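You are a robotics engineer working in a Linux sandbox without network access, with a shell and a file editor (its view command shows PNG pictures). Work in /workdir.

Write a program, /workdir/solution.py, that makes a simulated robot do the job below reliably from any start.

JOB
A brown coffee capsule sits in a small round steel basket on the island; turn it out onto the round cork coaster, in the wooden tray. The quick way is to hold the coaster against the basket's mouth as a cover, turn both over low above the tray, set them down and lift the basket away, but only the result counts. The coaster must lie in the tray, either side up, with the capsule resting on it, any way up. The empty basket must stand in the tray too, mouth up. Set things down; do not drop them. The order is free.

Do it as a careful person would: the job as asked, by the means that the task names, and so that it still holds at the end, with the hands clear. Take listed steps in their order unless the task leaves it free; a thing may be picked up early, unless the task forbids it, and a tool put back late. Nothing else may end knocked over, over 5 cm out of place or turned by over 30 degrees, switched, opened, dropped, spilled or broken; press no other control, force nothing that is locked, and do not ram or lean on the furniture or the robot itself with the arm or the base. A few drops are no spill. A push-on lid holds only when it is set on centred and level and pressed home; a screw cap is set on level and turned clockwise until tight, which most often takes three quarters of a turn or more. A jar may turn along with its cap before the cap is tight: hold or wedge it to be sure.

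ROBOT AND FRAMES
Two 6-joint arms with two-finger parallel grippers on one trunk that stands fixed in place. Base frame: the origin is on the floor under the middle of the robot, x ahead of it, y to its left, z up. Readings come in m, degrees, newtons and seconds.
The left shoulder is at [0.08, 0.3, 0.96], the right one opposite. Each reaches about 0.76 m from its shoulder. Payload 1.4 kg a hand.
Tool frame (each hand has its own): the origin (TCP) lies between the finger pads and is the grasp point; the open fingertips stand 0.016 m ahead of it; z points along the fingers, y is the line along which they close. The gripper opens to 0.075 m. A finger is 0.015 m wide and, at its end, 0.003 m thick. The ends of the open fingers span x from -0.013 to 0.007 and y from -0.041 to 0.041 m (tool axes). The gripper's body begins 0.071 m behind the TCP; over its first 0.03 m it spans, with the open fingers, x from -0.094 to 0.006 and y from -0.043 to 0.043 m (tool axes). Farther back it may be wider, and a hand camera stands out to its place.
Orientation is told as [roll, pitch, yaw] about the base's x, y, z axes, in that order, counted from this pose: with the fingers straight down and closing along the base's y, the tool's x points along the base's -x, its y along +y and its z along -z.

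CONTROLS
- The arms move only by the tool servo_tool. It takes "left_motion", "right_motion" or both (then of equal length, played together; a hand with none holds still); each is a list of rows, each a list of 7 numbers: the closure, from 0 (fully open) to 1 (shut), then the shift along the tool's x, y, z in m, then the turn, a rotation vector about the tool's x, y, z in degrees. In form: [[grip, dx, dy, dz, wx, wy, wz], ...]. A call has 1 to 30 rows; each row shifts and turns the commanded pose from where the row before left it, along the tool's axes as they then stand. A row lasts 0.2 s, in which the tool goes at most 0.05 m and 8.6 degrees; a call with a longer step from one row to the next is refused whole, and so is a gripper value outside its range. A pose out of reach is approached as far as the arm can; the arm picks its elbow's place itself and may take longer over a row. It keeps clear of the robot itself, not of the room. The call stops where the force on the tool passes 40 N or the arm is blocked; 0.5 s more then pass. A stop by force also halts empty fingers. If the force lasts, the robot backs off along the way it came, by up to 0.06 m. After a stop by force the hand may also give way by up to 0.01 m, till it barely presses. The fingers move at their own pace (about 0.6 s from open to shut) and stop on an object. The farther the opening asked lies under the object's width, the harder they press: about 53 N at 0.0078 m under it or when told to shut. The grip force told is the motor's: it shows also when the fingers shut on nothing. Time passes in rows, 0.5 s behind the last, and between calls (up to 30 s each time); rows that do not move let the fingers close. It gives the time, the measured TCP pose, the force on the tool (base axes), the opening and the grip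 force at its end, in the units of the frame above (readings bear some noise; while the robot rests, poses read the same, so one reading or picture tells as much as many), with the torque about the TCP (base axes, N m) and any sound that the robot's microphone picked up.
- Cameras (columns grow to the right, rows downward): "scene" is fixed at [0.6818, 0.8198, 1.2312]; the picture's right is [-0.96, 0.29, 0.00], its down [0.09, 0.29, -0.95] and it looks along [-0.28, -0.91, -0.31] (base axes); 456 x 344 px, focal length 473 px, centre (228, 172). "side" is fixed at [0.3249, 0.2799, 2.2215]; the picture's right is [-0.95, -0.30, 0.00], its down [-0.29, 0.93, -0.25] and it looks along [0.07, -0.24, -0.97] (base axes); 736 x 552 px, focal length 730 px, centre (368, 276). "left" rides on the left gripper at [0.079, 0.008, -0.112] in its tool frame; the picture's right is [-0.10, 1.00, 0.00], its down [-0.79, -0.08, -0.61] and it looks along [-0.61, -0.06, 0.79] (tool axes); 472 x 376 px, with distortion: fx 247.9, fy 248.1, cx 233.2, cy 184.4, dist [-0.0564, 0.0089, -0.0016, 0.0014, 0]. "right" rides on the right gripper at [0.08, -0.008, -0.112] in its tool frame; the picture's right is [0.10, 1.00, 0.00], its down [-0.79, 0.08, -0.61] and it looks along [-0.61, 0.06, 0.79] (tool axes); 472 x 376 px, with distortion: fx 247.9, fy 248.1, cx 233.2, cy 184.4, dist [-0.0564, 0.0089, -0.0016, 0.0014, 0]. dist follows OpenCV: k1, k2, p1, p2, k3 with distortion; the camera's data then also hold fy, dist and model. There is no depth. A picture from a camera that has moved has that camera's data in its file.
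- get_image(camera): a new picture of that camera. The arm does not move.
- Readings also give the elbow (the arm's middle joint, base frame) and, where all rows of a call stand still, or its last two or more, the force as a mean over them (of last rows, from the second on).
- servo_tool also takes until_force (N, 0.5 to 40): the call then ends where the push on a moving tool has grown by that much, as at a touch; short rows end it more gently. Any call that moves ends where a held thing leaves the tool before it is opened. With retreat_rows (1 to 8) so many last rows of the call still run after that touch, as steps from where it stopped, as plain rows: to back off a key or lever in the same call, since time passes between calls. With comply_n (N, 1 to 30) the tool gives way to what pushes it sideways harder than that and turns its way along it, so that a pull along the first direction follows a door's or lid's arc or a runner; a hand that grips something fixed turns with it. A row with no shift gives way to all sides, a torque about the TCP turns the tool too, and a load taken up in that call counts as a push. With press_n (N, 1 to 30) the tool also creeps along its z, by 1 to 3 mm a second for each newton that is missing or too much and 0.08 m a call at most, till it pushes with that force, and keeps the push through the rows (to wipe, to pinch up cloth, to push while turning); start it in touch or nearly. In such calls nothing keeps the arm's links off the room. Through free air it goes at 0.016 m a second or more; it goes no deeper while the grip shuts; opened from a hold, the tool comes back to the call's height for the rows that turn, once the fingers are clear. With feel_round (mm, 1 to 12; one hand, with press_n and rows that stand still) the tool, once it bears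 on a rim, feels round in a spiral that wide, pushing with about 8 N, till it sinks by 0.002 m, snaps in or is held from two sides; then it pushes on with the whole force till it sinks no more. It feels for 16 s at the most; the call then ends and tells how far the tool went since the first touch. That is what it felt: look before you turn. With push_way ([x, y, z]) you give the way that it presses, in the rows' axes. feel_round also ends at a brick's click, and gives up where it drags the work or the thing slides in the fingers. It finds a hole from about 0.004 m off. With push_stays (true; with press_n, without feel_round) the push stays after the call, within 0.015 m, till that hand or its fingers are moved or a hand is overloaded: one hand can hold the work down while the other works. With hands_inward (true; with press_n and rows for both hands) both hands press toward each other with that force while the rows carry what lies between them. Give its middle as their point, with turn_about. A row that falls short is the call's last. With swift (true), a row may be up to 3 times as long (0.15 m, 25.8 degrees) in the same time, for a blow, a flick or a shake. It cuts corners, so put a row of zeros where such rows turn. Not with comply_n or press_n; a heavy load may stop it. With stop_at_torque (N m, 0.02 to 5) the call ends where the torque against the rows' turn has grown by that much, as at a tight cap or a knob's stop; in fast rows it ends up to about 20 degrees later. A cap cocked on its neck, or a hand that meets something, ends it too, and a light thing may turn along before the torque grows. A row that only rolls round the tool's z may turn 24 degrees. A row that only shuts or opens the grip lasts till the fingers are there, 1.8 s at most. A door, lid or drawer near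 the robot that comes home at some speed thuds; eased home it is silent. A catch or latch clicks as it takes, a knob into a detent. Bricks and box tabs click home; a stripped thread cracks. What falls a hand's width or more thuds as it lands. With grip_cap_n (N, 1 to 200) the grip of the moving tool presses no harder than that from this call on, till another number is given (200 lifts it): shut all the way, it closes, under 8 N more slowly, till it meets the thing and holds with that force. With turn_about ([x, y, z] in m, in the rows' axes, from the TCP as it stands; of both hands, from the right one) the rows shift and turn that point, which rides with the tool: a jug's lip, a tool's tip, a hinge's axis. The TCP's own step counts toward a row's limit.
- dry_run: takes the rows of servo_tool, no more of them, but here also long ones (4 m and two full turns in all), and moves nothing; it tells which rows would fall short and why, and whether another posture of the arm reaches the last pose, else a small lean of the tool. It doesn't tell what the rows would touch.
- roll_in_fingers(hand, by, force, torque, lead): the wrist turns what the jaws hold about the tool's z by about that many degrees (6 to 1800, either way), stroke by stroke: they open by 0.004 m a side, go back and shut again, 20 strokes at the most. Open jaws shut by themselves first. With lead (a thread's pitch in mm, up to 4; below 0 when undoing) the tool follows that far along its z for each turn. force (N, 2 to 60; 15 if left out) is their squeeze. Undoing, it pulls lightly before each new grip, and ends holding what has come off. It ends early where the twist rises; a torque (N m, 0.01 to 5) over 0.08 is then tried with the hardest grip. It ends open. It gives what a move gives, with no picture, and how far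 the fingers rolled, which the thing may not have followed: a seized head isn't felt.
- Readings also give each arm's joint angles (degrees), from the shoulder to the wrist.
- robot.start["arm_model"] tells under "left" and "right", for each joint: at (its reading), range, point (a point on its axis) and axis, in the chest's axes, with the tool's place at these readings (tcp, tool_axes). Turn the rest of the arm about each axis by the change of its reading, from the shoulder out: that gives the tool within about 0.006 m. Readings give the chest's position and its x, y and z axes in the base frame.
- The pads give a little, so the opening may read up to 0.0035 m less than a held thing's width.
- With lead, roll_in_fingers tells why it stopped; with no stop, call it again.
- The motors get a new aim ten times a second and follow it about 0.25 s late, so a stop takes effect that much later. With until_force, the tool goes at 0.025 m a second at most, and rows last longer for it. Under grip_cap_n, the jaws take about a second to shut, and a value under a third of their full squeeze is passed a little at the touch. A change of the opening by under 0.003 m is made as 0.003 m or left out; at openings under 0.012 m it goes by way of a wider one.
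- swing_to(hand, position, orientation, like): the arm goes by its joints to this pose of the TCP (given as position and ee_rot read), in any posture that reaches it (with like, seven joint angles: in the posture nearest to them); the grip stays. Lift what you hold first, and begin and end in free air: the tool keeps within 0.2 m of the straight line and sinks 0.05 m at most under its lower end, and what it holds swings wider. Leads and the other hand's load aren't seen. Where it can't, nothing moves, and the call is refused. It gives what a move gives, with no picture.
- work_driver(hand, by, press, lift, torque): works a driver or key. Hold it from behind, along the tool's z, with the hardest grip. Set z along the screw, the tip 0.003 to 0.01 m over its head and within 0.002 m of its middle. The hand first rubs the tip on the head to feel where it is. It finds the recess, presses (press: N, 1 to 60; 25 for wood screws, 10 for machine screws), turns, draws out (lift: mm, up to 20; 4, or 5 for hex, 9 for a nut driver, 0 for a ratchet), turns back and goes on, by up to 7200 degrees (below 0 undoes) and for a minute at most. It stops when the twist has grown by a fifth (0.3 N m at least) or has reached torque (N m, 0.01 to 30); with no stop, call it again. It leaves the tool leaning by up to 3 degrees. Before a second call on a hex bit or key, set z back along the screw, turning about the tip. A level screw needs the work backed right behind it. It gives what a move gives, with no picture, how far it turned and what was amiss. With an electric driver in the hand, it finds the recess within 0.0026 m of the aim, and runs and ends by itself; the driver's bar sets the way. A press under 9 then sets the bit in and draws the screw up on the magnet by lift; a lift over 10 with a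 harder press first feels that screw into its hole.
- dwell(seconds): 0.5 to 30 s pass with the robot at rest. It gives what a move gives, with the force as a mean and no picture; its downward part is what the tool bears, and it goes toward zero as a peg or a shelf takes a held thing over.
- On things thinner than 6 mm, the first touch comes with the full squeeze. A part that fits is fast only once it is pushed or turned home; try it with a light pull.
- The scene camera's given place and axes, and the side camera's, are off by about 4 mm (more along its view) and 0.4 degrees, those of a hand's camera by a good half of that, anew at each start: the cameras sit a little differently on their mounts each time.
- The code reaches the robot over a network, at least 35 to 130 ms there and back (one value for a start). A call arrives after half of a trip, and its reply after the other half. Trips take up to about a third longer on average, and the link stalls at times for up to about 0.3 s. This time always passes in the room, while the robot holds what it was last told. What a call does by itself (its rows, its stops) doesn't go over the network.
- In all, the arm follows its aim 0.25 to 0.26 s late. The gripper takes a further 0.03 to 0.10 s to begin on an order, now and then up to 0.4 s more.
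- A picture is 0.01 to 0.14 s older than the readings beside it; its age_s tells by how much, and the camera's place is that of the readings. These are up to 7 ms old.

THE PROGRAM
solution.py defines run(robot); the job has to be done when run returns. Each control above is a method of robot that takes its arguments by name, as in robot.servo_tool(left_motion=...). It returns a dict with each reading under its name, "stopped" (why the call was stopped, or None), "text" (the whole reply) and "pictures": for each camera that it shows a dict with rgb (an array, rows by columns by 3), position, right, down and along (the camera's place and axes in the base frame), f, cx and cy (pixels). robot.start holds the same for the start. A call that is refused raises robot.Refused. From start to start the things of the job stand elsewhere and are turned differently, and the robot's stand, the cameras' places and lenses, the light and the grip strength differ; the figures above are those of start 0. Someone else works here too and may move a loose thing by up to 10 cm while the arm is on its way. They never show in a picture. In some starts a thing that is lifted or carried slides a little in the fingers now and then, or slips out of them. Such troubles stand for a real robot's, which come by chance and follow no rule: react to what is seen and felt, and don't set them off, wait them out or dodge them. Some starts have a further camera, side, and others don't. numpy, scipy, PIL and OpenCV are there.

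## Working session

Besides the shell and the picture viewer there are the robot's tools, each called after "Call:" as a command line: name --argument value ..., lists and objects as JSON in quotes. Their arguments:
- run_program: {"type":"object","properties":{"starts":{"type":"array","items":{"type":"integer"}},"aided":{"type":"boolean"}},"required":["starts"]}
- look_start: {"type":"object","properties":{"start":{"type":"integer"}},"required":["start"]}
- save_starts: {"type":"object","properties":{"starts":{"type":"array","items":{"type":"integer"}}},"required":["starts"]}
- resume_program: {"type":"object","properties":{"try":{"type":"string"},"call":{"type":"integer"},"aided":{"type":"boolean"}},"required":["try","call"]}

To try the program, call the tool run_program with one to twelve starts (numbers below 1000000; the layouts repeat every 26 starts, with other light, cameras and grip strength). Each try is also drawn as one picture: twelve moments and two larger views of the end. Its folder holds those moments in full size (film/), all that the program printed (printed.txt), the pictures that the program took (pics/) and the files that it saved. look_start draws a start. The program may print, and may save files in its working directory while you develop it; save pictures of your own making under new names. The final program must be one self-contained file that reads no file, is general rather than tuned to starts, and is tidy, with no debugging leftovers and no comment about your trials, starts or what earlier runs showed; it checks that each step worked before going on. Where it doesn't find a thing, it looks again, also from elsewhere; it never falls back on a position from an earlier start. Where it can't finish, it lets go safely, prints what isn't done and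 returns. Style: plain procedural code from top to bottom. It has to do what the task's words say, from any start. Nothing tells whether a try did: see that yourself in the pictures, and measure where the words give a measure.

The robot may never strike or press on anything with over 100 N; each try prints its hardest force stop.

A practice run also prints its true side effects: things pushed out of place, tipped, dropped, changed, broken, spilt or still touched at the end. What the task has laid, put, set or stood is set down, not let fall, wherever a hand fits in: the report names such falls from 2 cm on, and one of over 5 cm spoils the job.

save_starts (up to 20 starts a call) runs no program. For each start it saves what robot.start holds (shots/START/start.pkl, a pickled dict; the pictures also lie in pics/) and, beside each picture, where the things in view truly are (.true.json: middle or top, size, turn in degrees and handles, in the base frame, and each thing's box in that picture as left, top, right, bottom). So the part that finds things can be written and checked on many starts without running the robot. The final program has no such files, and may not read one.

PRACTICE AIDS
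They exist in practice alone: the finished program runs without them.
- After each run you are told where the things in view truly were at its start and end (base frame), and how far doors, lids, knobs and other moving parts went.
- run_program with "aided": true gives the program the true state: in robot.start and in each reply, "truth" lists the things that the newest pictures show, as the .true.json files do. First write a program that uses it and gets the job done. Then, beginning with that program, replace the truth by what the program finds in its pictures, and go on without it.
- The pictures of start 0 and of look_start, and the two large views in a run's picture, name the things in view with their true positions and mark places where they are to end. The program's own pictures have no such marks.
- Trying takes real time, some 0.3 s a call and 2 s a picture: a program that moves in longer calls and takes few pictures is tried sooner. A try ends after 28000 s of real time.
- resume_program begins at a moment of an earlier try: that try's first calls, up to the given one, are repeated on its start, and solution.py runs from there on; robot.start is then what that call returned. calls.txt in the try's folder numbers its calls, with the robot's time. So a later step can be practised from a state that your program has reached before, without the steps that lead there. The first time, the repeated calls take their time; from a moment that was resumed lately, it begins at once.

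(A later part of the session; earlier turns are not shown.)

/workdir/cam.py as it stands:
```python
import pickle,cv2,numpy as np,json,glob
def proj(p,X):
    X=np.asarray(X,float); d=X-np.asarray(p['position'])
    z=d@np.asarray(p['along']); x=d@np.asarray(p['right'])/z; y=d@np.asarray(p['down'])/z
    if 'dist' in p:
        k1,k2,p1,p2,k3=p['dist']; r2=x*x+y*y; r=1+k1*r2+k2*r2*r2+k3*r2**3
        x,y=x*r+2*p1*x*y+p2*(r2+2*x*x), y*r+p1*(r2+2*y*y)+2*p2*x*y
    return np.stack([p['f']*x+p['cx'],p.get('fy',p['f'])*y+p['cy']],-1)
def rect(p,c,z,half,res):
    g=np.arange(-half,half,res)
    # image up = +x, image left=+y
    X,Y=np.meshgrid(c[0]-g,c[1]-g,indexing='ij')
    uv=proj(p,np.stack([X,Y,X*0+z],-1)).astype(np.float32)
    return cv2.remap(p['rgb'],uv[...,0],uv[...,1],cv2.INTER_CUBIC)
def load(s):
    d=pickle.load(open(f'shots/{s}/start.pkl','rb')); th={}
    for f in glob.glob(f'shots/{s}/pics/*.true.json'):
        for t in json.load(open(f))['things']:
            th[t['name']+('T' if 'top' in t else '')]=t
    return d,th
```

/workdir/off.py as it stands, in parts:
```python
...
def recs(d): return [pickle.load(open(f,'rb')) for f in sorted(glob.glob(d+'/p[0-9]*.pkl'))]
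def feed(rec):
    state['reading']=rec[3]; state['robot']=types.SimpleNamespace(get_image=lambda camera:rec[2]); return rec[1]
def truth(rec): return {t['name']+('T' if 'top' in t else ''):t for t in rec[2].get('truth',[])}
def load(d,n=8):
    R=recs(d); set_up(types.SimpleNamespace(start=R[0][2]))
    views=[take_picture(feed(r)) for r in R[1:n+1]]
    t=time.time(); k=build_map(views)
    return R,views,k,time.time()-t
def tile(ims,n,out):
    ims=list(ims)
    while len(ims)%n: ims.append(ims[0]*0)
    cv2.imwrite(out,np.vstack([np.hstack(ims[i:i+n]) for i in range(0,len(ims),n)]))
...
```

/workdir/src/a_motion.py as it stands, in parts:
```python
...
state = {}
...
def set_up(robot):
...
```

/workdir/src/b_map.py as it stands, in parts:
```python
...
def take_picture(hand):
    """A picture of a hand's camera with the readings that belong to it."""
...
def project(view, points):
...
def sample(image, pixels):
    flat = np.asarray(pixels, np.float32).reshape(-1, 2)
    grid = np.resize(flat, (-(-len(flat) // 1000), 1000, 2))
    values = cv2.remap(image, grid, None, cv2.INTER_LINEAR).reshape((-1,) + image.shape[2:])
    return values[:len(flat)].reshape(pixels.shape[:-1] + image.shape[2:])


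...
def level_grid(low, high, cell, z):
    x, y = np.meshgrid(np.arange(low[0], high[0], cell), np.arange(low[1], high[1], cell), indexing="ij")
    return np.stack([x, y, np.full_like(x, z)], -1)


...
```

```bash
cd /workdir && cat src/b_map.py src/dbg.py e4.py off.py t1.py
```

```text
# ---------------------------------------------------------------- cameras

def take_picture(hand):
    """A picture of a hand's camera with the readings that belong to it."""
    reply = state["robot"].get_image(camera=hand)
    DEBUG_pic(hand, reply)
    picture = reply["pictures"][hand]
    angles = np.radians(state["reading"][hand + "_joint angles"])[state["arms"][hand]["used"]]
    tcp, tool = read_pose(hand)
    axes = Rotation.from_matrix(np.array([picture["right"], picture["down"], picture["along"]]).T).as_matrix()
    view = {"hand": hand, "rgb": np.ascontiguousarray(picture["rgb"]), "read": (np.array(picture["position"]), axes),
            "lens": np.array([[picture["f"], 0, picture["cx"]], [0, picture.get("fy", picture["f"]), picture["cy"]],
                              [0, 0, 1.0]]),
            "dist": np.array(picture.get("dist", np.zeros(5)), float), "tcp": tcp, "tool": tool,
            "jacobian": forward(hand, angles)[2]}
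    place_view(view, np.zeros(6))
    view["free"] = not_hidden(view, width(hand))
    return view


def place_view(view, error):
    """Set the camera's pose from an error of the tool's reading: a shift and a turn about the TCP."""
    rot, (place, axes) = cv2.Rodrigues(error[3:])[0], view["read"]
    view.update(error=error, place=view["tcp"] + error[:3] + rot @ (place - view["tcp"]), axes=rot @ axes)


def project(view, points):
    local = (np.asarray(points) - view["place"]) @ view["axes"]
    depth = np.maximum(local[..., 2], 0.55 * np.linalg.norm(local, axis=-1))
    x, y = local[..., 0] / depth, local[..., 1] / depth
    k1, k2, p1, p2, k3 = view["dist"]
    r2 = x * x + y * y
    radial = 1 + r2 * (k1 + r2 * (k2 + r2 * k3))
    x, y = x * radial + 2 * p1 * x * y + p2 * (r2 + 2 * x * x), y * radial + p1 * (r2 + 2 * y * y) + 2 * p2 * x * y
    pixels = np.stack([x, y], -1) * np.diag(view["lens"])[:2] + view["lens"][:2, 2]
    return np.where(local[..., 2:] < depth[..., None], -1e3, pixels)


def sight_lines(view, pixels):
    flat = cv2.undistortPoints(np.asarray(pixels, float).reshape(-1, 1, 2), view["lens"], view["dist"])[:, 0]
    return np.c_[flat, np.ones(len(flat))]


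def on_level(view, lines, z):
    rays = lines @ view["axes"].T
    return view["place"] + rays * ((z - view["place"][2]) / np.minimum(rays[:, 2:], -1e-3))


def sample(image, pixels):
    flat = np.asarray(pixels, np.float32).reshape(-1, 2)
    grid = np.resize(flat, (-(-len(flat) // 1000), 1000, 2))
    values = cv2.remap(image, grid, None, cv2.INTER_LINEAR).reshape((-1,) + image.shape[2:])
    return values[:len(flat)].reshape(pixels.shape[:-1] + image.shape[2:])


def not_hidden(view, opening):
    """1 where the picture shows the room, 0 where it shows the gripper."""
    free = np.ones(view["rgb"].shape[:2], np.uint8)
    parts = [[(x, y, z) for x in (-0.09, -0.017) for y in (-0.05, 0.05) for z in (-0.064, -0.14)]]
    for side in (-1, 1):
        outline = [(0.008, -0.004, 0.019), (0.008, 0.007, 0.019), (-0.015, -0.004, 0.019), (-0.015, 0.007, 0.019),
                   (-0.02, -0.004, -0.07), (-0.02, 0.038, -0.066), (-0.06, -0.004, -0.07), (-0.06, 0.04, -0.07)]
        parts.append([(x, side * (opening / 2 + y), z) for x, y, z in outline])
    for part in parts:
        local = (view["tcp"] + np.array(part) @ view["tool"].T - view["place"]) @ view["axes"]
        local[:, 2] = np.maximum(local[:, 2], 0.01)
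        pixels = (local / local[:, 2:]) @ view["lens"].T
        cv2.fillConvexPoly(free, cv2.convexHull(pixels[:, :2].astype(np.int32)), 0)
    free[[0, -1]], free[:, [0, -1]] = 0, 0
    return free.astype(np.float32)


def level_grid(low, high, cell, z):
    x, y = np.meshgrid(np.arange(low[0], high[0], cell), np.arange(low[1], high[1], cell), indexing="ij")
    return np.stack([x, y, np.full_like(x, z)], -1)


def pixel_size(view, points):
    """The long side of what one pixel covers of a level surface."""
    offset = points - view["place"]
    return (offset @ view["axes"][:, 2]) ** 2 / (view["lens"][0, 0] * np.maximum(-offset[..., 2], 1e-3))


def warmth(view):
    """How far each pixel is from grey toward orange: about 0 on granite and steel, over 0.4 on cork and wood."""
    if "warmth" not in view:
        rgb = view["rgb"].astype(np.float32)
        view["warmth"] = (rgb[..., 0] - rgb[..., 2]) / (rgb[..., 0] + 25)
    return view["warmth"]


# ---------------------------------------------------------------- map of the island's top

def find_marks(view):
    """Speckles of the granite, described as seen from straight above."""
    cell = 0.0012
    grid = level_grid(WORK_LOW - 0.05, WORK_HIGH + 0.1, cell, TOP)
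    pixels = project(view, grid)
    grey = cv2.cvtColor(view["rgb"], cv2.COLOR_RGB2GRAY)
    near = view["place"][2] - TOP < 0.2
    flat = cv2.GaussianBlur(sample(cv2.GaussianBlur(grey, (0, 0), 0.8) if near else grey, pixels), (0, 0), 0.8)
    usable = view["free"] * (cv2.blur(warmth(view), (9, 9)) < 0.4)
    usable = ((sample(usable, pixels) > 0.9) & (pixel_size(view, grid) < 0.0035)).astype(np.uint8)
    sift = cv2.SIFT_create(contrastThreshold=0.025)
    spots = {(k.pt, k.size): k for k in sift.detect(flat, cv2.erode(usable, np.ones((7, 7), np.uint8)))}
    for spot in spots.values():
        spot.angle = 0.0
    spots, looks = sift.compute(flat, list(spots.values())) if spots else ([], None)
    places = grid[0, 0] + cell * np.array([(k.pt[1] - 0.25, k.pt[0] - 0.25, 0) for k in spots]).reshape(-1, 3)
    view["marks"] = project(view, places)
    view["looks"] = looks
    view["lines"] = sight_lines(view, view["marks"]) if len(places) else places


def match_marks(first, second, within):
    """Index pairs of the speckles that two pictures share."""
    if min(len(first["lines"]), len(second["lines"])) < 12:
        return np.zeros((0, 2), int)
    a, b = (on_level(v, v["lines"], TOP)[:, :2].astype(np.float32) for v in (first, second))
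    close = (np.abs(a[:, None, 0] - b[:, 0]) < within) & (np.abs(a[:, None, 1] - b[:, 1]) < within)
    found = cv2.BFMatcher().knnMatch(first["looks"], second["looks"], 2, close.astype(np.uint8))
    pairs = np.array([(m[0].queryIdx, m[0].trainIdx) for m in found
                      if len(m) == 2 and m[0].distance < min(0.8 * m[1].distance, 300)]).reshape(-1, 2)
    if len(pairs) >= 12:
        good = cv2.findHomography(a[pairs[:, 0]] * 1e3, b[pairs[:, 1]] * 1e3, cv2.RANSAC, 1.8)[1]
        if good is not None and good.sum() >= 12:
            pairs = pairs[good[:, 0] > 0]
            return pairs[::len(pairs) // 150 + 1]
    return np.zeros((0, 2), int)


def misfit(first, second, pairs):
    """Pixel distances between shared speckles, softened against wrong matches."""
    gap = project(first, on_level(second, second["lines"][pairs[:, 1]], TOP)) - first["marks"][pairs[:, 0]]
    return (gap / (1 + (gap ** 2).sum(1, keepdims=True)) ** 0.25).ravel()


def expected_error(hand, jacobian):
    return jacobian @ state["offsets"][hand] / [1, 1, 1, 0.2, 0.2, 0.2]


def build_map(views):
    """Fit the joints' offsets so that all pictures agree on the granite, and keep the pictures as the map."""
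    for view in views:
        find_marks(view)
    links = [(a, b, match_marks(a, b, 0.07)) for i, a in enumerate(views) for b in views[:i]]
    links = [link for link in links if len(link[2])]

    def residuals(x):
        state["offsets"] = {hand: x[6 * i:6 * i + 6] * JOINT_SPREAD for i, hand in enumerate(SIDE)}
        for view, rest in zip(views, x[12:].reshape(-1, 6)):
            place_view(view, expected_error(view["hand"], view["jacobian"]) + rest * POSE_SPREAD)
        return np.concatenate([x] + [misfit(*link) for link in links]
                              + [misfit(b, a, pairs[:, ::-1]) for a, b, pairs in links])

    residuals(least_squares(residuals, np.zeros(12 + 6 * len(views)), max_nfev=25).x)
    state["map"] = views
    return len(links)


def look(hand):
    """Take a picture, find its true pose on the map and correct the hand's reading by it."""
    view = take_picture(hand)
    expected = expected_error(hand, view["jacobian"])
    place_view(view, expected)
    find_marks(view)
    links = [(other, match_marks(view, other, 0.025)) for other in state["map"]]

    def residuals(x):
        place_view(view, expected + x * POSE_SPREAD)
        return np.concatenate([x] + [0.7 * misfit(view, other, pairs) for other, pairs in links if len(pairs)])

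    residuals(least_squares(residuals, np.zeros(6), max_nfev=25).x)
    view["matched"] = sum(len(pairs) for _, pairs in links)
    state["error"][hand] = (view["error"][:3], turn(view["error"][3:]))
    return view
import pickle, time
np.set_printoptions(precision=4,suppress=True,linewidth=170)
DBG={'log':[],'T':{},'verbose':True}
def DEBUG_move(h):
    r=state['reading']; p,R=true_pose(h); cp,cR=true_aim(h)
    if DBG['verbose'] or r['stopped']:
        print(f"  {h[0]} t={r['time_s']:.1f} p={p} lag={((p-cp)*1000).round(1)} re={np.degrees(rotvec(R@cR.T)).round(1)} F={r[h+'_contact_force']} w={r[h+'_width']} gf={r[h+'_gripper_force']} q={np.round(r[h+'_joint angles']).astype(int)} {(r['stopped'] or '')[:150]}")
    extra=[l for l in r['text'].split('\n') if not l.startswith(('time_s','left_','right_','chest','left joints','right joints','stopped'))]
    if extra: print('   TEXT',extra)
def DEBUG_pic(c,r,tag=''):
    DBG['log'].append((tag,c,r)); 
    pickle.dump((tag,c,r,state['reading']),open('p%03d.pkl'%len(DBG['log']),'wb'))
    DBG['T'].update({t['name']+('T' if 'top' in t else ''):t for t in r.get('truth',[])})
def snap(c,tag=''):
    r=state['robot'].get_image(camera=c); DEBUG_pic(c,r,tag); return r
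def tell(n): t=DBG['T'][n]; print('   TRUE',n,t['centre'],'yaw',t['yaw'],'tilt',t['tilt'],t['foot_top_z']); return np.array(t['centre'])
def run(robot):
    set_up(robot); DBG['verbose']=False
    DEBUG_pic('start',robot.start)
    for h,s in SIDE.items():
        p=read_pose(h)[0]
        if p[2]<1: move(h,at_height(p,.99),step=.04)
    for h,s in SIDE.items():
        for x,y,az,lean,spin in [(.36,.33,0,14,0),(.38,.08,20,18,0),(.45,.16,20,26,70),(.45,.38,-5,20,90)]:
            ok=travel(h,np.array([x,s*y,1.05]),attitude(-s*az,lean,s*spin))
            print(h,x,y,ok); snap(h,'survey')
        print(travel(h,np.array([.24,s*.52,1.04]),attitude(s*45,20)))
# offline harness: replays saved pictures through the program's own functions
import pickle,glob,types,time,os,sys
for f in sorted(glob.glob('src/[a-y]_*.py')): exec(open(f).read())
np.set_printoptions(precision=4,suppress=True,linewidth=170)
def DEBUG_pic(*a,**k): pass
def DEBUG_move(*a): pass
def DEBUG(*a): pass
def recs(d): return [pickle.load(open(f,'rb')) for f in sorted(glob.glob(d+'/p[0-9]*.pkl'))]
def feed(rec):
    state['reading']=rec[3]; state['robot']=types.SimpleNamespace(get_image=lambda camera:rec[2]); return rec[1]
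def truth(rec): return {t['name']+('T' if 'top' in t else ''):t for t in rec[2].get('truth',[])}
def load(d,n=8):
    R=recs(d); set_up(types.SimpleNamespace(start=R[0][2]))
    views=[take_picture(feed(r)) for r in R[1:n+1]]
    t=time.time(); k=build_map(views)
    return R,views,k,time.time()-t
def tile(ims,n,out):
    ims=list(ims)
    while len(ims)%n: ims.append(ims[0]*0)
    cv2.imwrite(out,np.vstack([np.hstack(ims[i:i+n]) for i in range(0,len(ims),n)]))
def draw(im,v,pts,col=(0,255,0),sc=1,closed=True):
    p=project(v,pts)
    if p.min()>-900: cv2.polylines(im,[(((p+.5)*sc-.5)*16).astype(np.int32)],closed,col,1,cv2.LINE_AA,4)
def circ(c,r,z,n=60):
    a=np.linspace(0,2*np.pi,n,endpoint=False); return np.c_[c[0]+r*np.cos(a),c[1]+r*np.sin(a),np.full(n,z)]
exec(open('off.py').read())
for d in sys.argv[1:]:
    R,views,k,t=load(d); T=truth(R[0])
    print(d,'links',k,'%.1fs'%t,[len(v['marks']) for v in views],{h:np.degrees(o).round(1) for h,o in state['offsets'].items()})
    for v in views:
        e=v['error']-expected_error(v['hand'],v['jacobian']); print('    ',(v['error'][:3]*1e3).round(1),np.degrees(v['error'][3:]).round(1),'rest',(e[:3]*1e3).round(1),np.degrees(e[3:]).round(1))
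ims=[]
for v in views:
    im=v['rgb'][...,::-1].copy(); im[v['free']==0,0]=160
    for p in v['marks'][::3]: cv2.circle(im,tuple(p.astype(int)),1,(0,0,255),-1)
    draw(im,v,circ(T['cork coaster']['centre'],.042,.882)); draw(im,v,circ(T['moka basket']['centre'],.039,.902)); ims.append(im)
tile(ims,4,'v/t.png')
```

```bash
cd /workdir && python3 t1.py runs/009_start0 && cat e3.py && python3 -c "
import pickle
r=pickle.load(open('runs/009_start0/p001.pkl','rb'))
for t in r[2]['truth']: print(t)
" && cat truepose.py
```

```text
runs/009_start0 links 15 3.4s [783, 412, 330, 620, 1193, 1271, 1207, 1737] {'left': array([ 0.7, -0. ,  0.3,  3.9,  2.3, -4.5]), 'right': array([-0.1,  0.2,  0.2,  3.5, -0.5, -0.6])}
     [-19.    3.5  -1.4] [ 2.7  4.3 -4.6] rest [-1.  -1.2  0.8] [-0.2 -0.2 -0.1]
     [-13.5  15.   -3.3] [ 6.   1.7 -4.2] rest [-1.4  0.2  0.2] [ 0.5 -0.   0.1]
     [-10.7   9.   -5.3] [ 5.7  2.1 -3.8] rest [ 0.3  0.2 -1.1] [ 0.1 -0.1 -0.1]
     [-12.7   0.6  -4.4] [ 3.3  4.5 -4.2] rest [ 0.8  0.1 -0. ] [ 0.  -0.1 -0.1]
     [-17.4   2.3  -3. ] [0.9 3.6 0.7] rest [-2.5  0.3 -0.6] [ 0.2 -0.1  0.1]
     [-12.9 -10.4  -3.7] [-2.1  3.4  0.6] rest [-0.4 -2.2  0.2] [-0.2  0.  -0.1]
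     [-9.5 -4.2 -6.6] [-1.7  3.7  0.6] rest [2.7 1.2 0.8] [-0.2  0.1 -0.1]
     [-11.7   3.4  -7.1] [0.8 3.8 0.6] rest [1.5 1.3 0.2] [ 0.2  0.  -0.1]
def run(robot):
    init(robot); S['T']=things(robot.start); h='right'
    c=tell('cork coaster'); edge=tell('moka basket')[0]-.155
    move(robot,h,S[h][0]+[0,0,.1])
    goal=np.array([edge+.013,-.22,c[2]])
    d=goal-c; u=d/np.linalg.norm(d); az=np.degrees(np.arctan2(-u[1],-u[0]))
    move(robot,h,c+UP*.1,ori(az,20),g=.35); snap(robot,h)
    move(robot,h,c-u*.055+UP*.05); snap(robot,h)
    move(robot,h,c-u*.055+UP*.02,step=.01); 
    z=touch(robot,h,.88); snap(robot,h)
    S0=S[h][0].copy(); S0[2]=z-.003; move(robot,h,S0)
    for i in range(8):
        c=tell('cork coaster'); left=(goal-c)@u
        if left<.002: break
        move(robot,h,S[h][0]+u*min(left,.05),step=.006,tail=1); snap(robot,h)
    move(robot,h,S[h][0]-u*.015);move(robot,h,S[h][0]+UP*.06); snap(robot,h); c=tell('cork coaster')
    move(robot,h,[.3,-.5,1.0],ori(-20,10),g=0)
    h='left'
    move(robot,h,[S[h][0][0],S[h][0][1],1.02],ori(0,20))
    move(robot,h,[edge+.03,-.05,1.02],ori(-30,45,-45)); snap(robot,h)
    az,al=-30,25; R=ori(az,90-al,-90); f=hd(az)
    move(robot,h,c-f*.07+UP*.08,R,g=.5); snap(robot,h)
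    for az in (-20,-30,-45):
      for al in (10,15,20,25,30):
        r=robot.dry_run(left_motion=mkrows(h,c-hd(az)*.07+UP*0,ori(az,90-al,-90),.05,8.5)); print(az,al,r['text'][:200].replace('\n',' | '))
{'name': 'cork coaster', 'centre': [0.541, -0.309, 0.878], 'size': [0.084, 0.084, 0.007], 'yaw': 172.0, 'tilt': 0, 'foot_top_z': [0.875, 0.882]}
{'name': 'wooden tray', 'top': [0.52, 0.199, 0.884], 'size': [0.33, 0.24], 'yaw': -89.0}
{'name': 'coffee capsule', 'centre': [0.56, -0.12, 0.892], 'size': [0.034, 0.034, 0.026], 'yaw': -90.0, 'tilt': 0, 'foot_top_z': [0.879, 0.905]}
{'name': 'moka basket', 'centre': [0.56, -0.12, 0.888], 'size': [0.093, 0.093, 0.027], 'yaw': -90.0, 'tilt': 0, 'foot_top_z': [0.875, 0.902]}
{'name': 'wooden tray', 'centre': [0.52, 0.199, 0.895], 'size': [0.36, 0.27, 0.04], 'yaw': -89.0, 'tilt': 0, 'foot_top_z': [0.875, 0.915]}
from cam import *
from scipy.spatial.transform import Rotation as Rot
from scipy.optimize import least_squares
import sys
def rd(f):
    p=json.load(open(f[:-4]+'.json')); p['rgb']=cv2.imread(f)[...,::-1].copy(); return p
def ortho(p,c,half,res,z=.875):
    g=np.arange(-half,half,res); X,Y=np.meshgrid(c[0]-g,c[1]-g,indexing='ij'); P=np.stack([X,Y,X*0+z],-1)
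    d=P-p['position']; zz=d@np.array(p['along']); uv=proj(p,P).astype(np.float32)
    ok=(zz>.6*np.linalg.norm(d,axis=-1)); uv[~ok]=-10
    return cv2.remap(cv2.cvtColor(p['rgb'],cv2.COLOR_RGB2GRAY),uv[...,0],uv[...,1],cv2.INTER_CUBIC),P,uv
def truepose(p,ref):
    c=(.5,-.05); res=.0012
    a,P,uv=ortho(p,c,.5,res); b,_,_=ortho(ref,c,.5,res)
    a=cv2.GaussianBlur(a,(0,0),1.0)
    s=cv2.SIFT_create(contrastThreshold=.02); ka,da=s.detectAndCompute(a,None); kb,db=s.detectAndCompute(b,None)
    pa=np.array([k.pt for k in ka]); pb=np.array([k.pt for k in kb])
    mask=(np.linalg.norm(pa[:,None]-pb[None],axis=-1)<.06/res).astype(np.uint8)
    m=[x[0] for x in cv2.BFMatcher().knnMatch(da,db,2,mask) if len(x)==2 and x[0].distance<.8*x[1].distance]
    A=np.float32([pa[x.queryIdx] for x in m]);B=np.float32([pb[x.trainIdx] for x in m])
    H,inl=cv2.findHomography(A,B,cv2.RANSAC,2.); inl=inl[:,0]>0
    W=lambda q:np.c_[c[0]+.5-q[:,1]*res,c[1]+.5-q[:,0]*res,np.full(len(q),.875)]
    px=proj(p,W(A[inl])); X=W(B[inl])
    def mk(x):
        R=Rot.from_rotvec(x[3:]).as_matrix(); q=dict(p); q['position']=np.array(p['position'])+x[:3]
        for k in('right','down','along'): q[k]=R@p[k]
        return q
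    r=least_squares(lambda x:(proj(mk(x),X)-px).ravel(),np.zeros(6),loss='soft_l1')
    return r.x,inl.sum(),mk(r.x)
if __name__=='__main__':
  np.set_printoptions(precision=1,suppress=True)
  for d in sys.argv[1:]:
    ref=rd(d+'/pics/000_side.png')
    for f in sorted(glob.glob(d+'/pics/*_right.png')+glob.glob(d+'/pics/*_left.png')):
        if '000_' in f: continue
        p=rd(f)
        try: x,n,q=truepose(p,ref)
        except Exception as e: print(f,'fail'); continue
        side=1 if 'left' in f else -1
        Rc=np.array([p['right'],p['down'],p['along']]).T
        Rt=np.array([[.1*-side,1,0],[-.79,-.08*side,-.61],[-.61,-.06*side,.79]]).T
        tcp=Rc@Rt.T@-np.array([.079,.008*side,-.112])
        print(f,n,'cam mm',x[:3]*1000,'deg',np.degrees(x[3:]),'tcp mm',(x[:3]+np.cross(x[3:],tcp))*1000)
```

View /workdir/v/t.png

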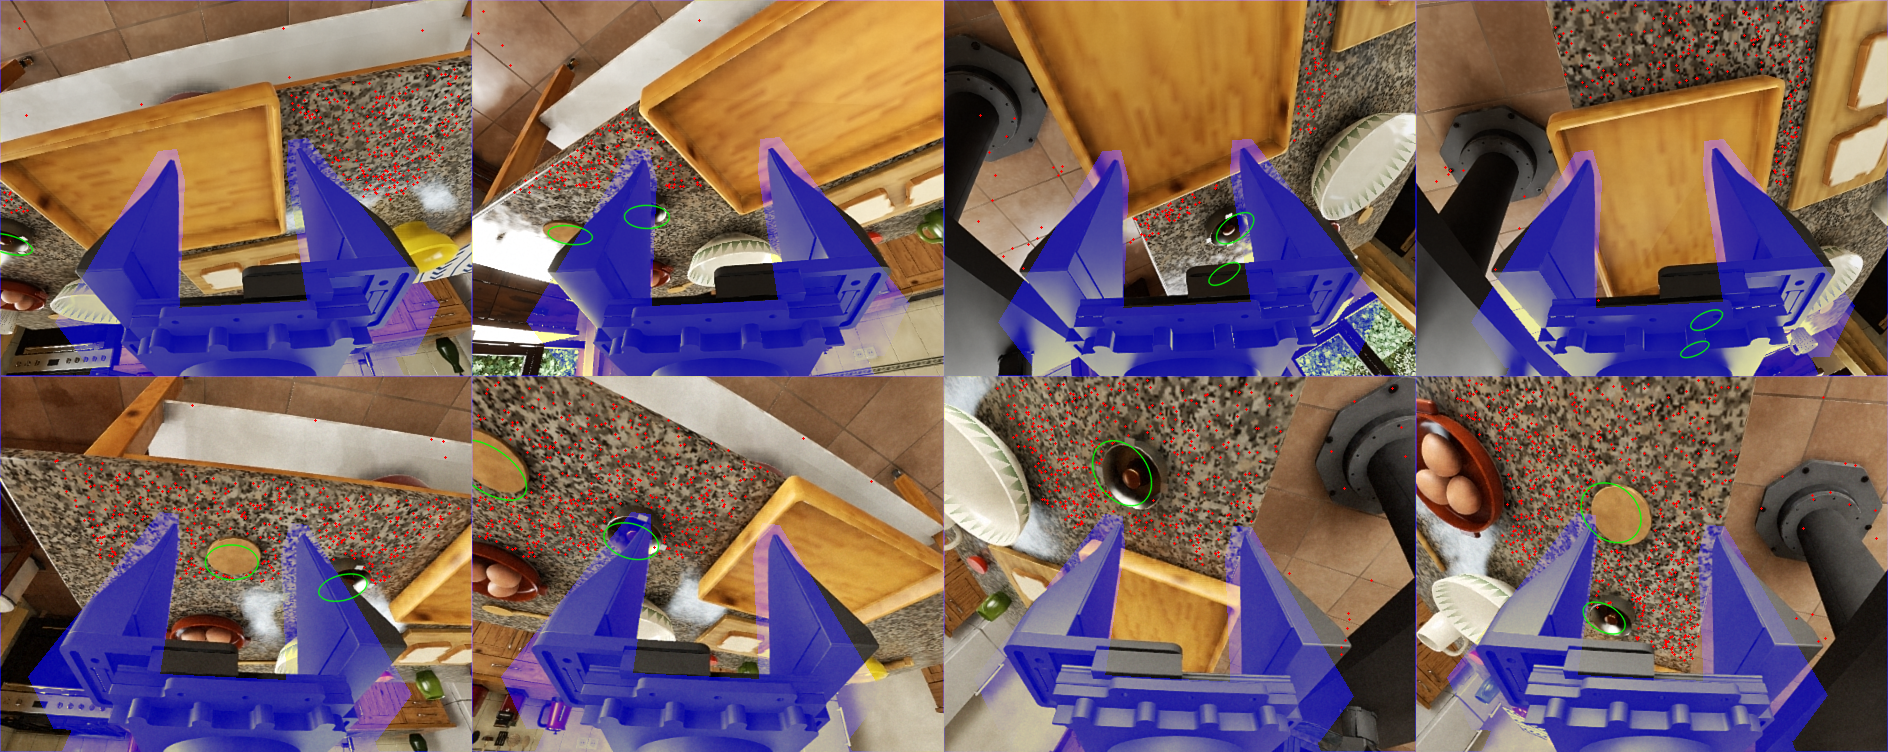

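View /workdir/start0/pics/000_side.png

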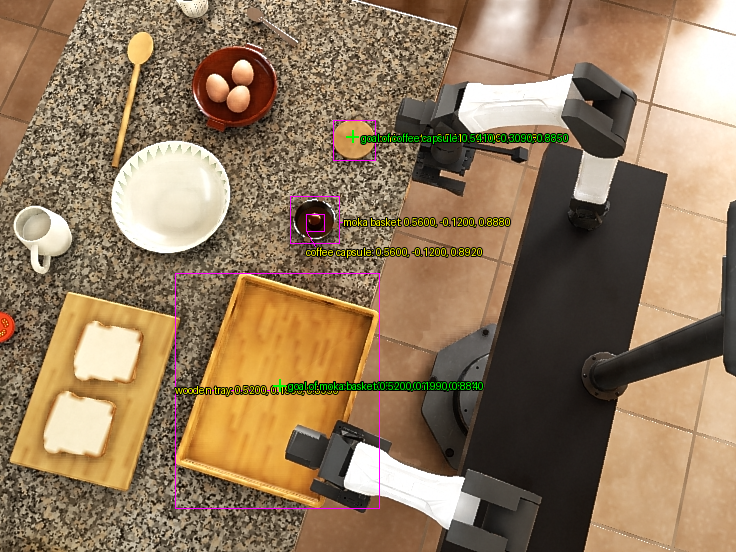

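```bash
cd /workdir && python3 - <<'E'
import re
s=open('src/b_map.py').read()
old=s[s.index('    parts = [[(x, y, z) for x in (-0.09'):s.index('    for part in parts:')]
new='''    parts = [[(x, y, z) for x in (-0.09, -0.012) for y in (-0.05, 0.05) for z in (-0.066, -0.14)],
             [(x, y, z) for x in (-0.09, -0.04) for y in (-0.05, 0.05) for z in (-0.058, -0.14)]]
    for side in (-1, 1):
        outline = [(0.006, -0.003, 0.019), (0.006, 0.006, 0.019), (-0.014, -0.003, 0.019), (-0.014, 0.006, 0.019),
                   (-0.018, 0.03, -0.03), (-0.018, -0.003, -0.07), (-0.018, 0.04, -0.064),
                   (-0.06, -0.003, -0.07), (-0.06, 0.04, -0.07)]
        parts.append([(x, side * (opening / 2 + y), z) for x, y, z in outline])
'''
open('src/b_map.py','w').write(s.replace(old,new))
E
cat > t2.py <<'E'
exec(open('off.py').read())
ims=[]
for d,i in [('runs/009_start0',1),('runs/009_start0',7),('runs/009_start13',3),('runs/009_start13',6)]:
    R=recs(d); set_up(types.SimpleNamespace(start=R[0][2])); v=take_picture(feed(R[i]))
    im=cv2.resize(v['rgb'][...,::-1],None,fx=2,fy=2); im=(255*(im/255.)**.6).astype(np.uint8)
    m=cv2.resize(v['free'],None,fx=2,fy=2,interpolation=0).astype(np.uint8)
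    cv2.drawContours(im,cv2.findContours(m,cv2.RETR_LIST,cv2.CHAIN_APPROX_NONE)[0],-1,(0,255,0),1); ims.append(im)
tile(ims,2,'v/t.png')
E
python3 t2.py
```

```text
(no output)
```

View /workdir/v/t.png

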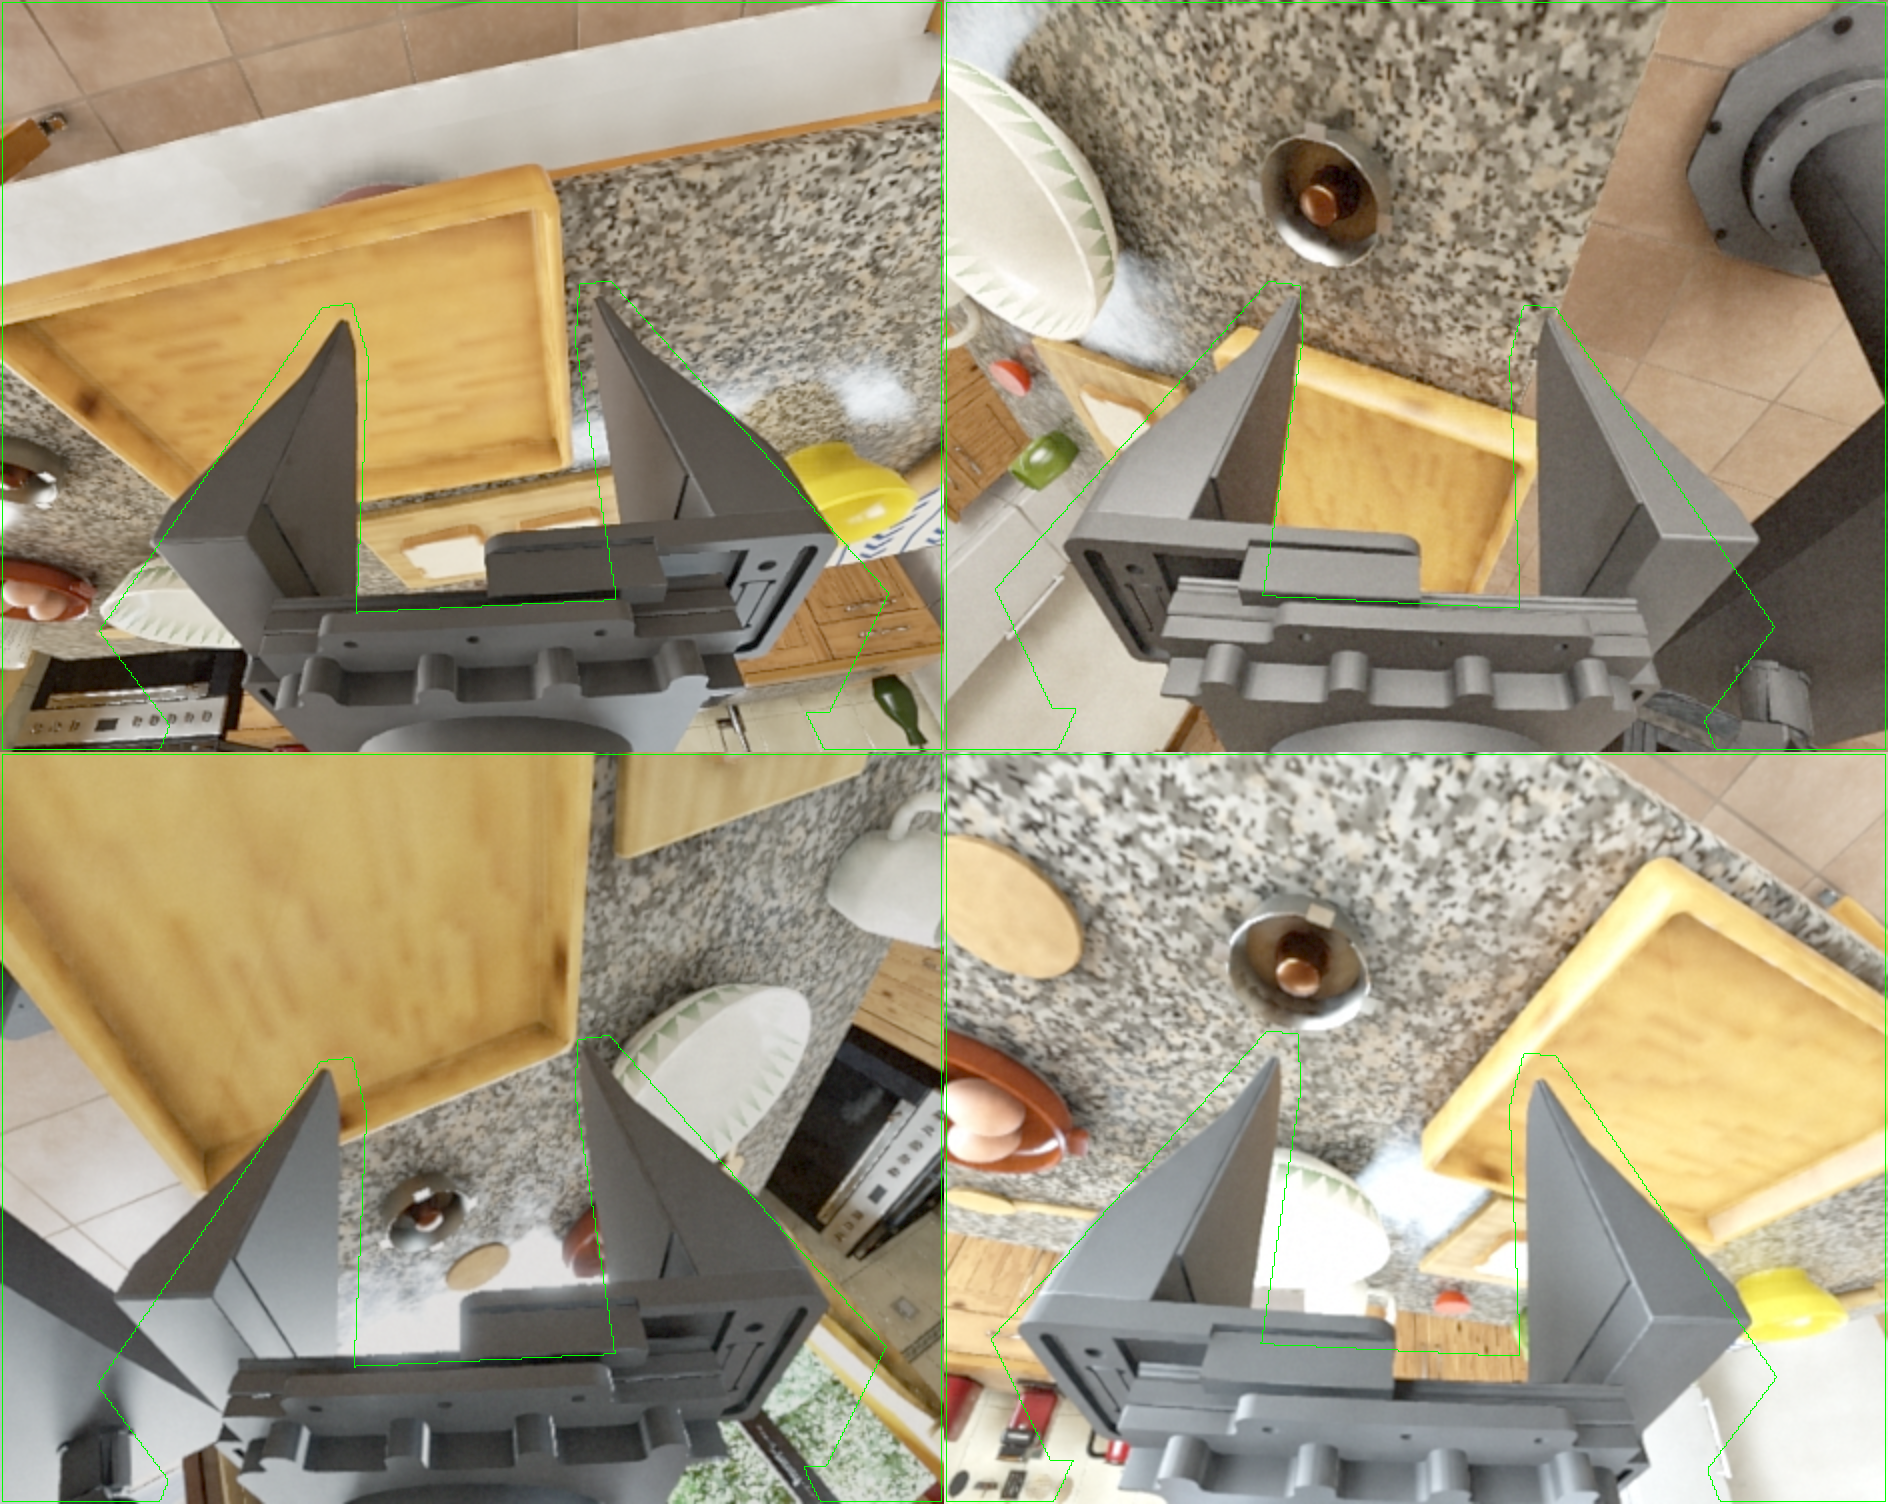

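```bash
cd /workdir && python3 - <<'E'
s=open('src/b_map.py').read()
old=s[s.index('    parts = [[(x, y, z) for x in (-0.09'):s.index('    free[[0, -1]]')]
new='''    outline = np.array([(0.006, -0.004, 0.019), (0.006, 0.007, 0.019), (-0.014, -0.004, 0.019), (-0.014, 0.007, 0.019),
                        (-0.018, 0.033, -0.03), (-0.018, -0.004, -0.07), (-0.018, 0.04, -0.064),
                        (-0.06, -0.004, -0.07), (-0.06, 0.04, -0.07)]) + [0, opening / 2, 0]
    for side in (-1, 1):
        local = (view["tcp"] + outline * [1, side, 1] @ view["tool"].T - view["place"]) @ view["axes"]
        pixels = (local / local[:, 2:]) @ view["lens"].T
        cv2.fillConvexPoly(free, cv2.convexHull(pixels[:, :2].astype(np.int32)), 0)
    free[int(view["lens"][1, 2] + 0.28 * view["lens"][1, 1]):] = 0
'''
open('src/b_map.py','w').write(s.replace(old,new))
E
cat > mk.py <<'E'
# cache the mapped survey views
exec(open('off.py').read())
for d in sorted(glob.glob('runs/009_start*')):
    R,views,k,t=load(d); pickle.dump((R[0][2],views,state['offsets']),open('v/%s.pkl'%d.split('/')[1],'wb')); print(d,k,t)
E
python3 mk.py
cat > t3.py <<'E'
exec(open('off.py').read())
for f in sorted(glob.glob('v/009*.pkl')):
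    st,views,offs=pickle.load(open(f,'rb')); T=truth((0,0,st)); print(f)
    c=np.array(T['cork coaster']['centre']); tr=np.array(T['wooden tray']['centre']); b=np.array(T['moka basket']['centre'])
    for v in [views[i] for i in (1,2,4,5,7)]:
        out=[]
        def med(P):
            px=project(v,P); ok=sample(v['free'],px)>.9
            if ok.mean()<.3: return '      -          '
            m=sample(v['rgb'],px)[ok].astype(float).mean(0); return '%3d %.2f %.2f %.2f'%(m[0],(m[0]-m[2])/(m[0]+25),(m[1]-m[2])/(m[1]+25),(m[0]-m[1])/(m[0]+25))
        print('   ',v['hand'][0],'cork',med(level_grid(c-.015,c+.015,.003,.882)),'| tray',med(level_grid(tr-[.08,.13,0],tr+[.08,0,0],.01,.884)),'| gran',med(level_grid(b+[-.12,-.08,0],b+[-.06,.05,0],.003,.875)),'| floor',med(level_grid(b+[-.3,-.2,0],b+[-.2,-.0,0],.01,.875)))
E
python3 t3.py
```

```text
runs/009_start0 14 3.025440216064453
runs/009_start1 20 3.7855074405670166
runs/009_start12 19 3.395951747894287
runs/009_start13 21 3.144693374633789
runs/009_start15 18 3.2834765911102295
runs/009_start16 21 3.016155958175659
runs/009_start19 23 4.2801008224487305
runs/009_start2 20 3.2079129219055176
runs/009_start25 20 3.5112147331237793
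runs/009_start4 18 3.3699283599853516
runs/009_start6 22 3.187849760055542
runs/009_start8 20 4.028693437576294
v/009_start0.pkl
    l cork 175 0.51 0.36 0.23 | tray 202 0.62 0.48 0.28 | gran 124 0.23 0.15 0.09 | floor  96 0.50 0.29 0.29
    l cork       -           | tray 174 0.67 0.53 0.30 | gran 113 0.21 0.14 0.08 | floor       -          
    r cork 181 0.54 0.39 0.25 | tray 202 0.61 0.48 0.25 | gran 124 0.24 0.16 0.09 | floor 156 0.25 0.14 0.13
    r cork 179 0.55 0.40 0.26 | tray 200 0.62 0.48 0.26 | gran 114 0.26 0.17 0.10 | floor       -          
    r cork 179 0.54 0.39 0.25 | tray       -           | gran 123 0.24 0.16 0.09 | floor  96 0.30 0.17 0.16
v/009_start1.pkl
    l cork 176 0.49 0.36 0.20 | tray 172 0.57 0.44 0.25 | gran 106 0.13 0.10 0.04 | floor       -          
    l cork 173 0.46 0.33 0.19 | tray 156 0.64 0.49 0.29 | gran 117 0.11 0.08 0.03 | floor       -          
    r cork 186 0.48 0.34 0.21 | tray       -           | gran 120 0.14 0.09 0.06 | floor       -          
    r cork 175 0.50 0.35 0.23 | tray 194 0.62 0.48 0.27 | gran 117 0.15 0.09 0.06 | floor       -          
    r cork 189 0.47 0.33 0.21 | tray       -           | gran       -           | floor       -          
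v/009_start12.pkl
    l cork       -           | tray 172 0.59 0.44 0.27 | gran 126 0.24 0.18 0.07 | floor       -          
    l cork 188 0.50 0.37 0.20 | tray 172 0.70 0.55 0.33 | gran 140 0.20 0.15 0.06 | floor       -          
    r cork 175 0.49 0.38 0.18 | tray       -           | gran 119 0.22 0.17 0.06 | floor       -          
    r cork 162 0.50 0.38 0.19 | tray 155 0.62 0.49 0.27 | gran 109 0.22 0.17 0.06 | floor       -          
    r cork       -           | tray       -           | gran       -           | floor 101 0.21 0.15 0.07
v/009_start13.pkl
    l cork 160 0.41 0.29 0.16 | tray 169 0.57 0.45 0.22 | gran 112 0.10 0.08 0.03 | floor       -          
    l cork       -           | tray 165 0.59 0.48 0.22 | gran       -           | floor       -          
    r cork 239 0.40 0.30 0.15 | tray       -           | gran 164 0.08 0.06 0.02 | floor       -          
    r cork 230 0.42 0.31 0.16 | tray 241 0.54 0.44 0.18 | gran 165 0.08 0.06 0.01 | floor       -          
    r cork 240 0.39 0.29 0.14 | tray       -           | gran       -           | floor  83 0.00 0.00 0.00
v/009_start15.pkl
    l cork 195 0.45 0.32 0.19 | tray 196 0.64 0.49 0.30 | gran 129 0.19 0.12 0.08 | floor       -          
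    l cork       -           | tray 192 0.66 0.51 0.31 | gran       -           | floor       -          
    r cork 201 0.41 0.30 0.16 | tray       -           | gran       -           | floor       -          
    r cork       -           | tray 175 0.61 0.47 0.27 | gran 126 0.14 0.09 0.06 | floor       -          
    r cork       -           | tray       -           | gran       -           | floor       -          
v/009_start16.pkl
    l cork 209 0.53 0.39 0.22 | tray 211 0.55 0.43 0.22 | gran 146 0.30 0.19 0.13 | floor 137 0.42 0.23 0.24
    l cork 194 0.48 0.34 0.20 | tray 195 0.65 0.53 0.26 | gran 146 0.27 0.17 0.12 | floor       -          
    r cork 210 0.50 0.38 0.20 | tray       -           | gran 150 0.25 0.16 0.11 | floor 168 0.25 0.14 0.13
    r cork 210 0.54 0.41 0.23 | tray 223 0.56 0.45 0.20 | gran 145 0.28 0.19 0.12 | floor       -          
    r cork 198 0.51 0.38 0.20 | tray       -           | gran       -           | floor 136 0.40 0.24 0.21
v/009_start19.pkl
    l cork 176 0.58 0.42 0.28 | tray 188 0.64 0.49 0.29 | gran 116 0.33 0.21 0.14 | floor       -          
    l cork       -           | tray 176 0.69 0.55 0.32 | gran       -           | floor       -          
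    r cork 170 0.56 0.42 0.25 | tray       -           | gran 118 0.29 0.20 0.11 | floor       -          
    r cork       -           | tray 193 0.64 0.52 0.26 | gran 117 0.29 0.20 0.11 | floor       -          
    r cork       -           | tray       -           | gran       -           | floor       -          
v/009_start2.pkl
    l cork 190 0.50 0.36 0.21 | tray 210 0.57 0.43 0.24 | gran 128 0.21 0.14 0.09 | floor       -          
    l cork 203 0.49 0.35 0.21 | tray 220 0.66 0.52 0.29 | gran       -           | floor       -          
    r cork 200 0.52 0.38 0.23 | tray       -           | gran 134 0.24 0.15 0.10 | floor       -          
    r cork 194 0.54 0.39 0.26 | tray 211 0.62 0.48 0.27 | gran 133 0.24 0.15 0.11 | floor       -          
    r cork 222 0.51 0.37 0.23 | tray       -           | gran       -           | floor       -          
v/009_start25.pkl
    l cork 178 0.57 0.42 0.26 | tray 202 0.63 0.49 0.27 | gran 122 0.30 0.21 0.11 | floor       -          
    l cork       -           | tray 216 0.70 0.56 0.31 | gran 140 0.27 0.19 0.10 | floor       -          
    r cork 153 0.54 0.40 0.23 | tray       -           | gran 103 0.24 0.17 0.09 | floor       -          
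    r cork 150 0.57 0.41 0.27 | tray 191 0.62 0.49 0.25 | gran 108 0.25 0.17 0.09 | floor       -          
    r cork 175 0.53 0.39 0.22 | tray       -           | gran       -           | floor  83 0.26 0.16 0.12
v/009_start4.pkl
    l cork 201 0.50 0.38 0.20 | tray 189 0.60 0.45 0.28 | gran 130 0.26 0.19 0.09 | floor       -          
    l cork 188 0.50 0.37 0.20 | tray 179 0.69 0.55 0.32 | gran 131 0.22 0.16 0.07 | floor       -          
    r cork 196 0.51 0.39 0.20 | tray       -           | gran 125 0.26 0.19 0.09 | floor       -          
    r cork 204 0.53 0.40 0.21 | tray 188 0.64 0.50 0.28 | gran 132 0.26 0.19 0.09 | floor       -          
    r cork 197 0.51 0.39 0.20 | tray       -           | gran       -           | floor       -          
v/009_start6.pkl
    l cork 186 0.48 0.36 0.20 | tray 208 0.56 0.45 0.19 | gran 128 0.13 0.09 0.04 | floor       -          
    l cork 179 0.47 0.34 0.19 | tray 210 0.59 0.48 0.20 | gran       -           | floor       -          
    r cork 177 0.44 0.34 0.16 | tray       -           | gran 121 0.09 0.07 0.02 | floor       -          
    r cork 152 0.48 0.35 0.20 | tray 197 0.52 0.43 0.16 | gran 114 0.09 0.08 0.02 | floor       -          
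    r cork 192 0.43 0.33 0.15 | tray       -           | gran       -           | floor       -          
v/009_start8.pkl
    l cork 158 0.50 0.37 0.21 | tray 160 0.60 0.45 0.26 | gran  94 0.18 0.14 0.05 | floor 117 0.24 0.14 0.12
    l cork 166 0.50 0.36 0.21 | tray 150 0.67 0.52 0.32 | gran 104 0.17 0.14 0.04 | floor       -          
    r cork 153 0.52 0.38 0.22 | tray       -           | gran  96 0.21 0.16 0.06 | floor       -          
    r cork 137 0.53 0.39 0.24 | tray 153 0.62 0.48 0.27 | gran  86 0.22 0.17 0.06 | floor       -          
    r cork 164 0.52 0.38 0.22 | tray       -           | gran       -           | floor       -          
```

```bash
cd /workdir && cat > t4.py <<'E'
exec(open('off.py').read())
ims=[]
for f in sorted(glob.glob('v/009*.pkl')):
    st,views,offs=pickle.load(open(f,'rb')); T=truth((0,0,st))
    b=np.array(T['moka basket']['centre'])
    for v in [views[i] for i in (1,2,4,5,6,7)]:
        G=level_grid(b-.075,b+.0745,.001,.902); px=project(v,G)
        im=sample(v['rgb'],px)[...,::-1]*(.4+.6*sample(v['free'],px)[...,None]); ims.append(im.astype(np.uint8))
tile(ims,12,'v/t.png')
E
python3 t4.py
```

```text
(no output)
```

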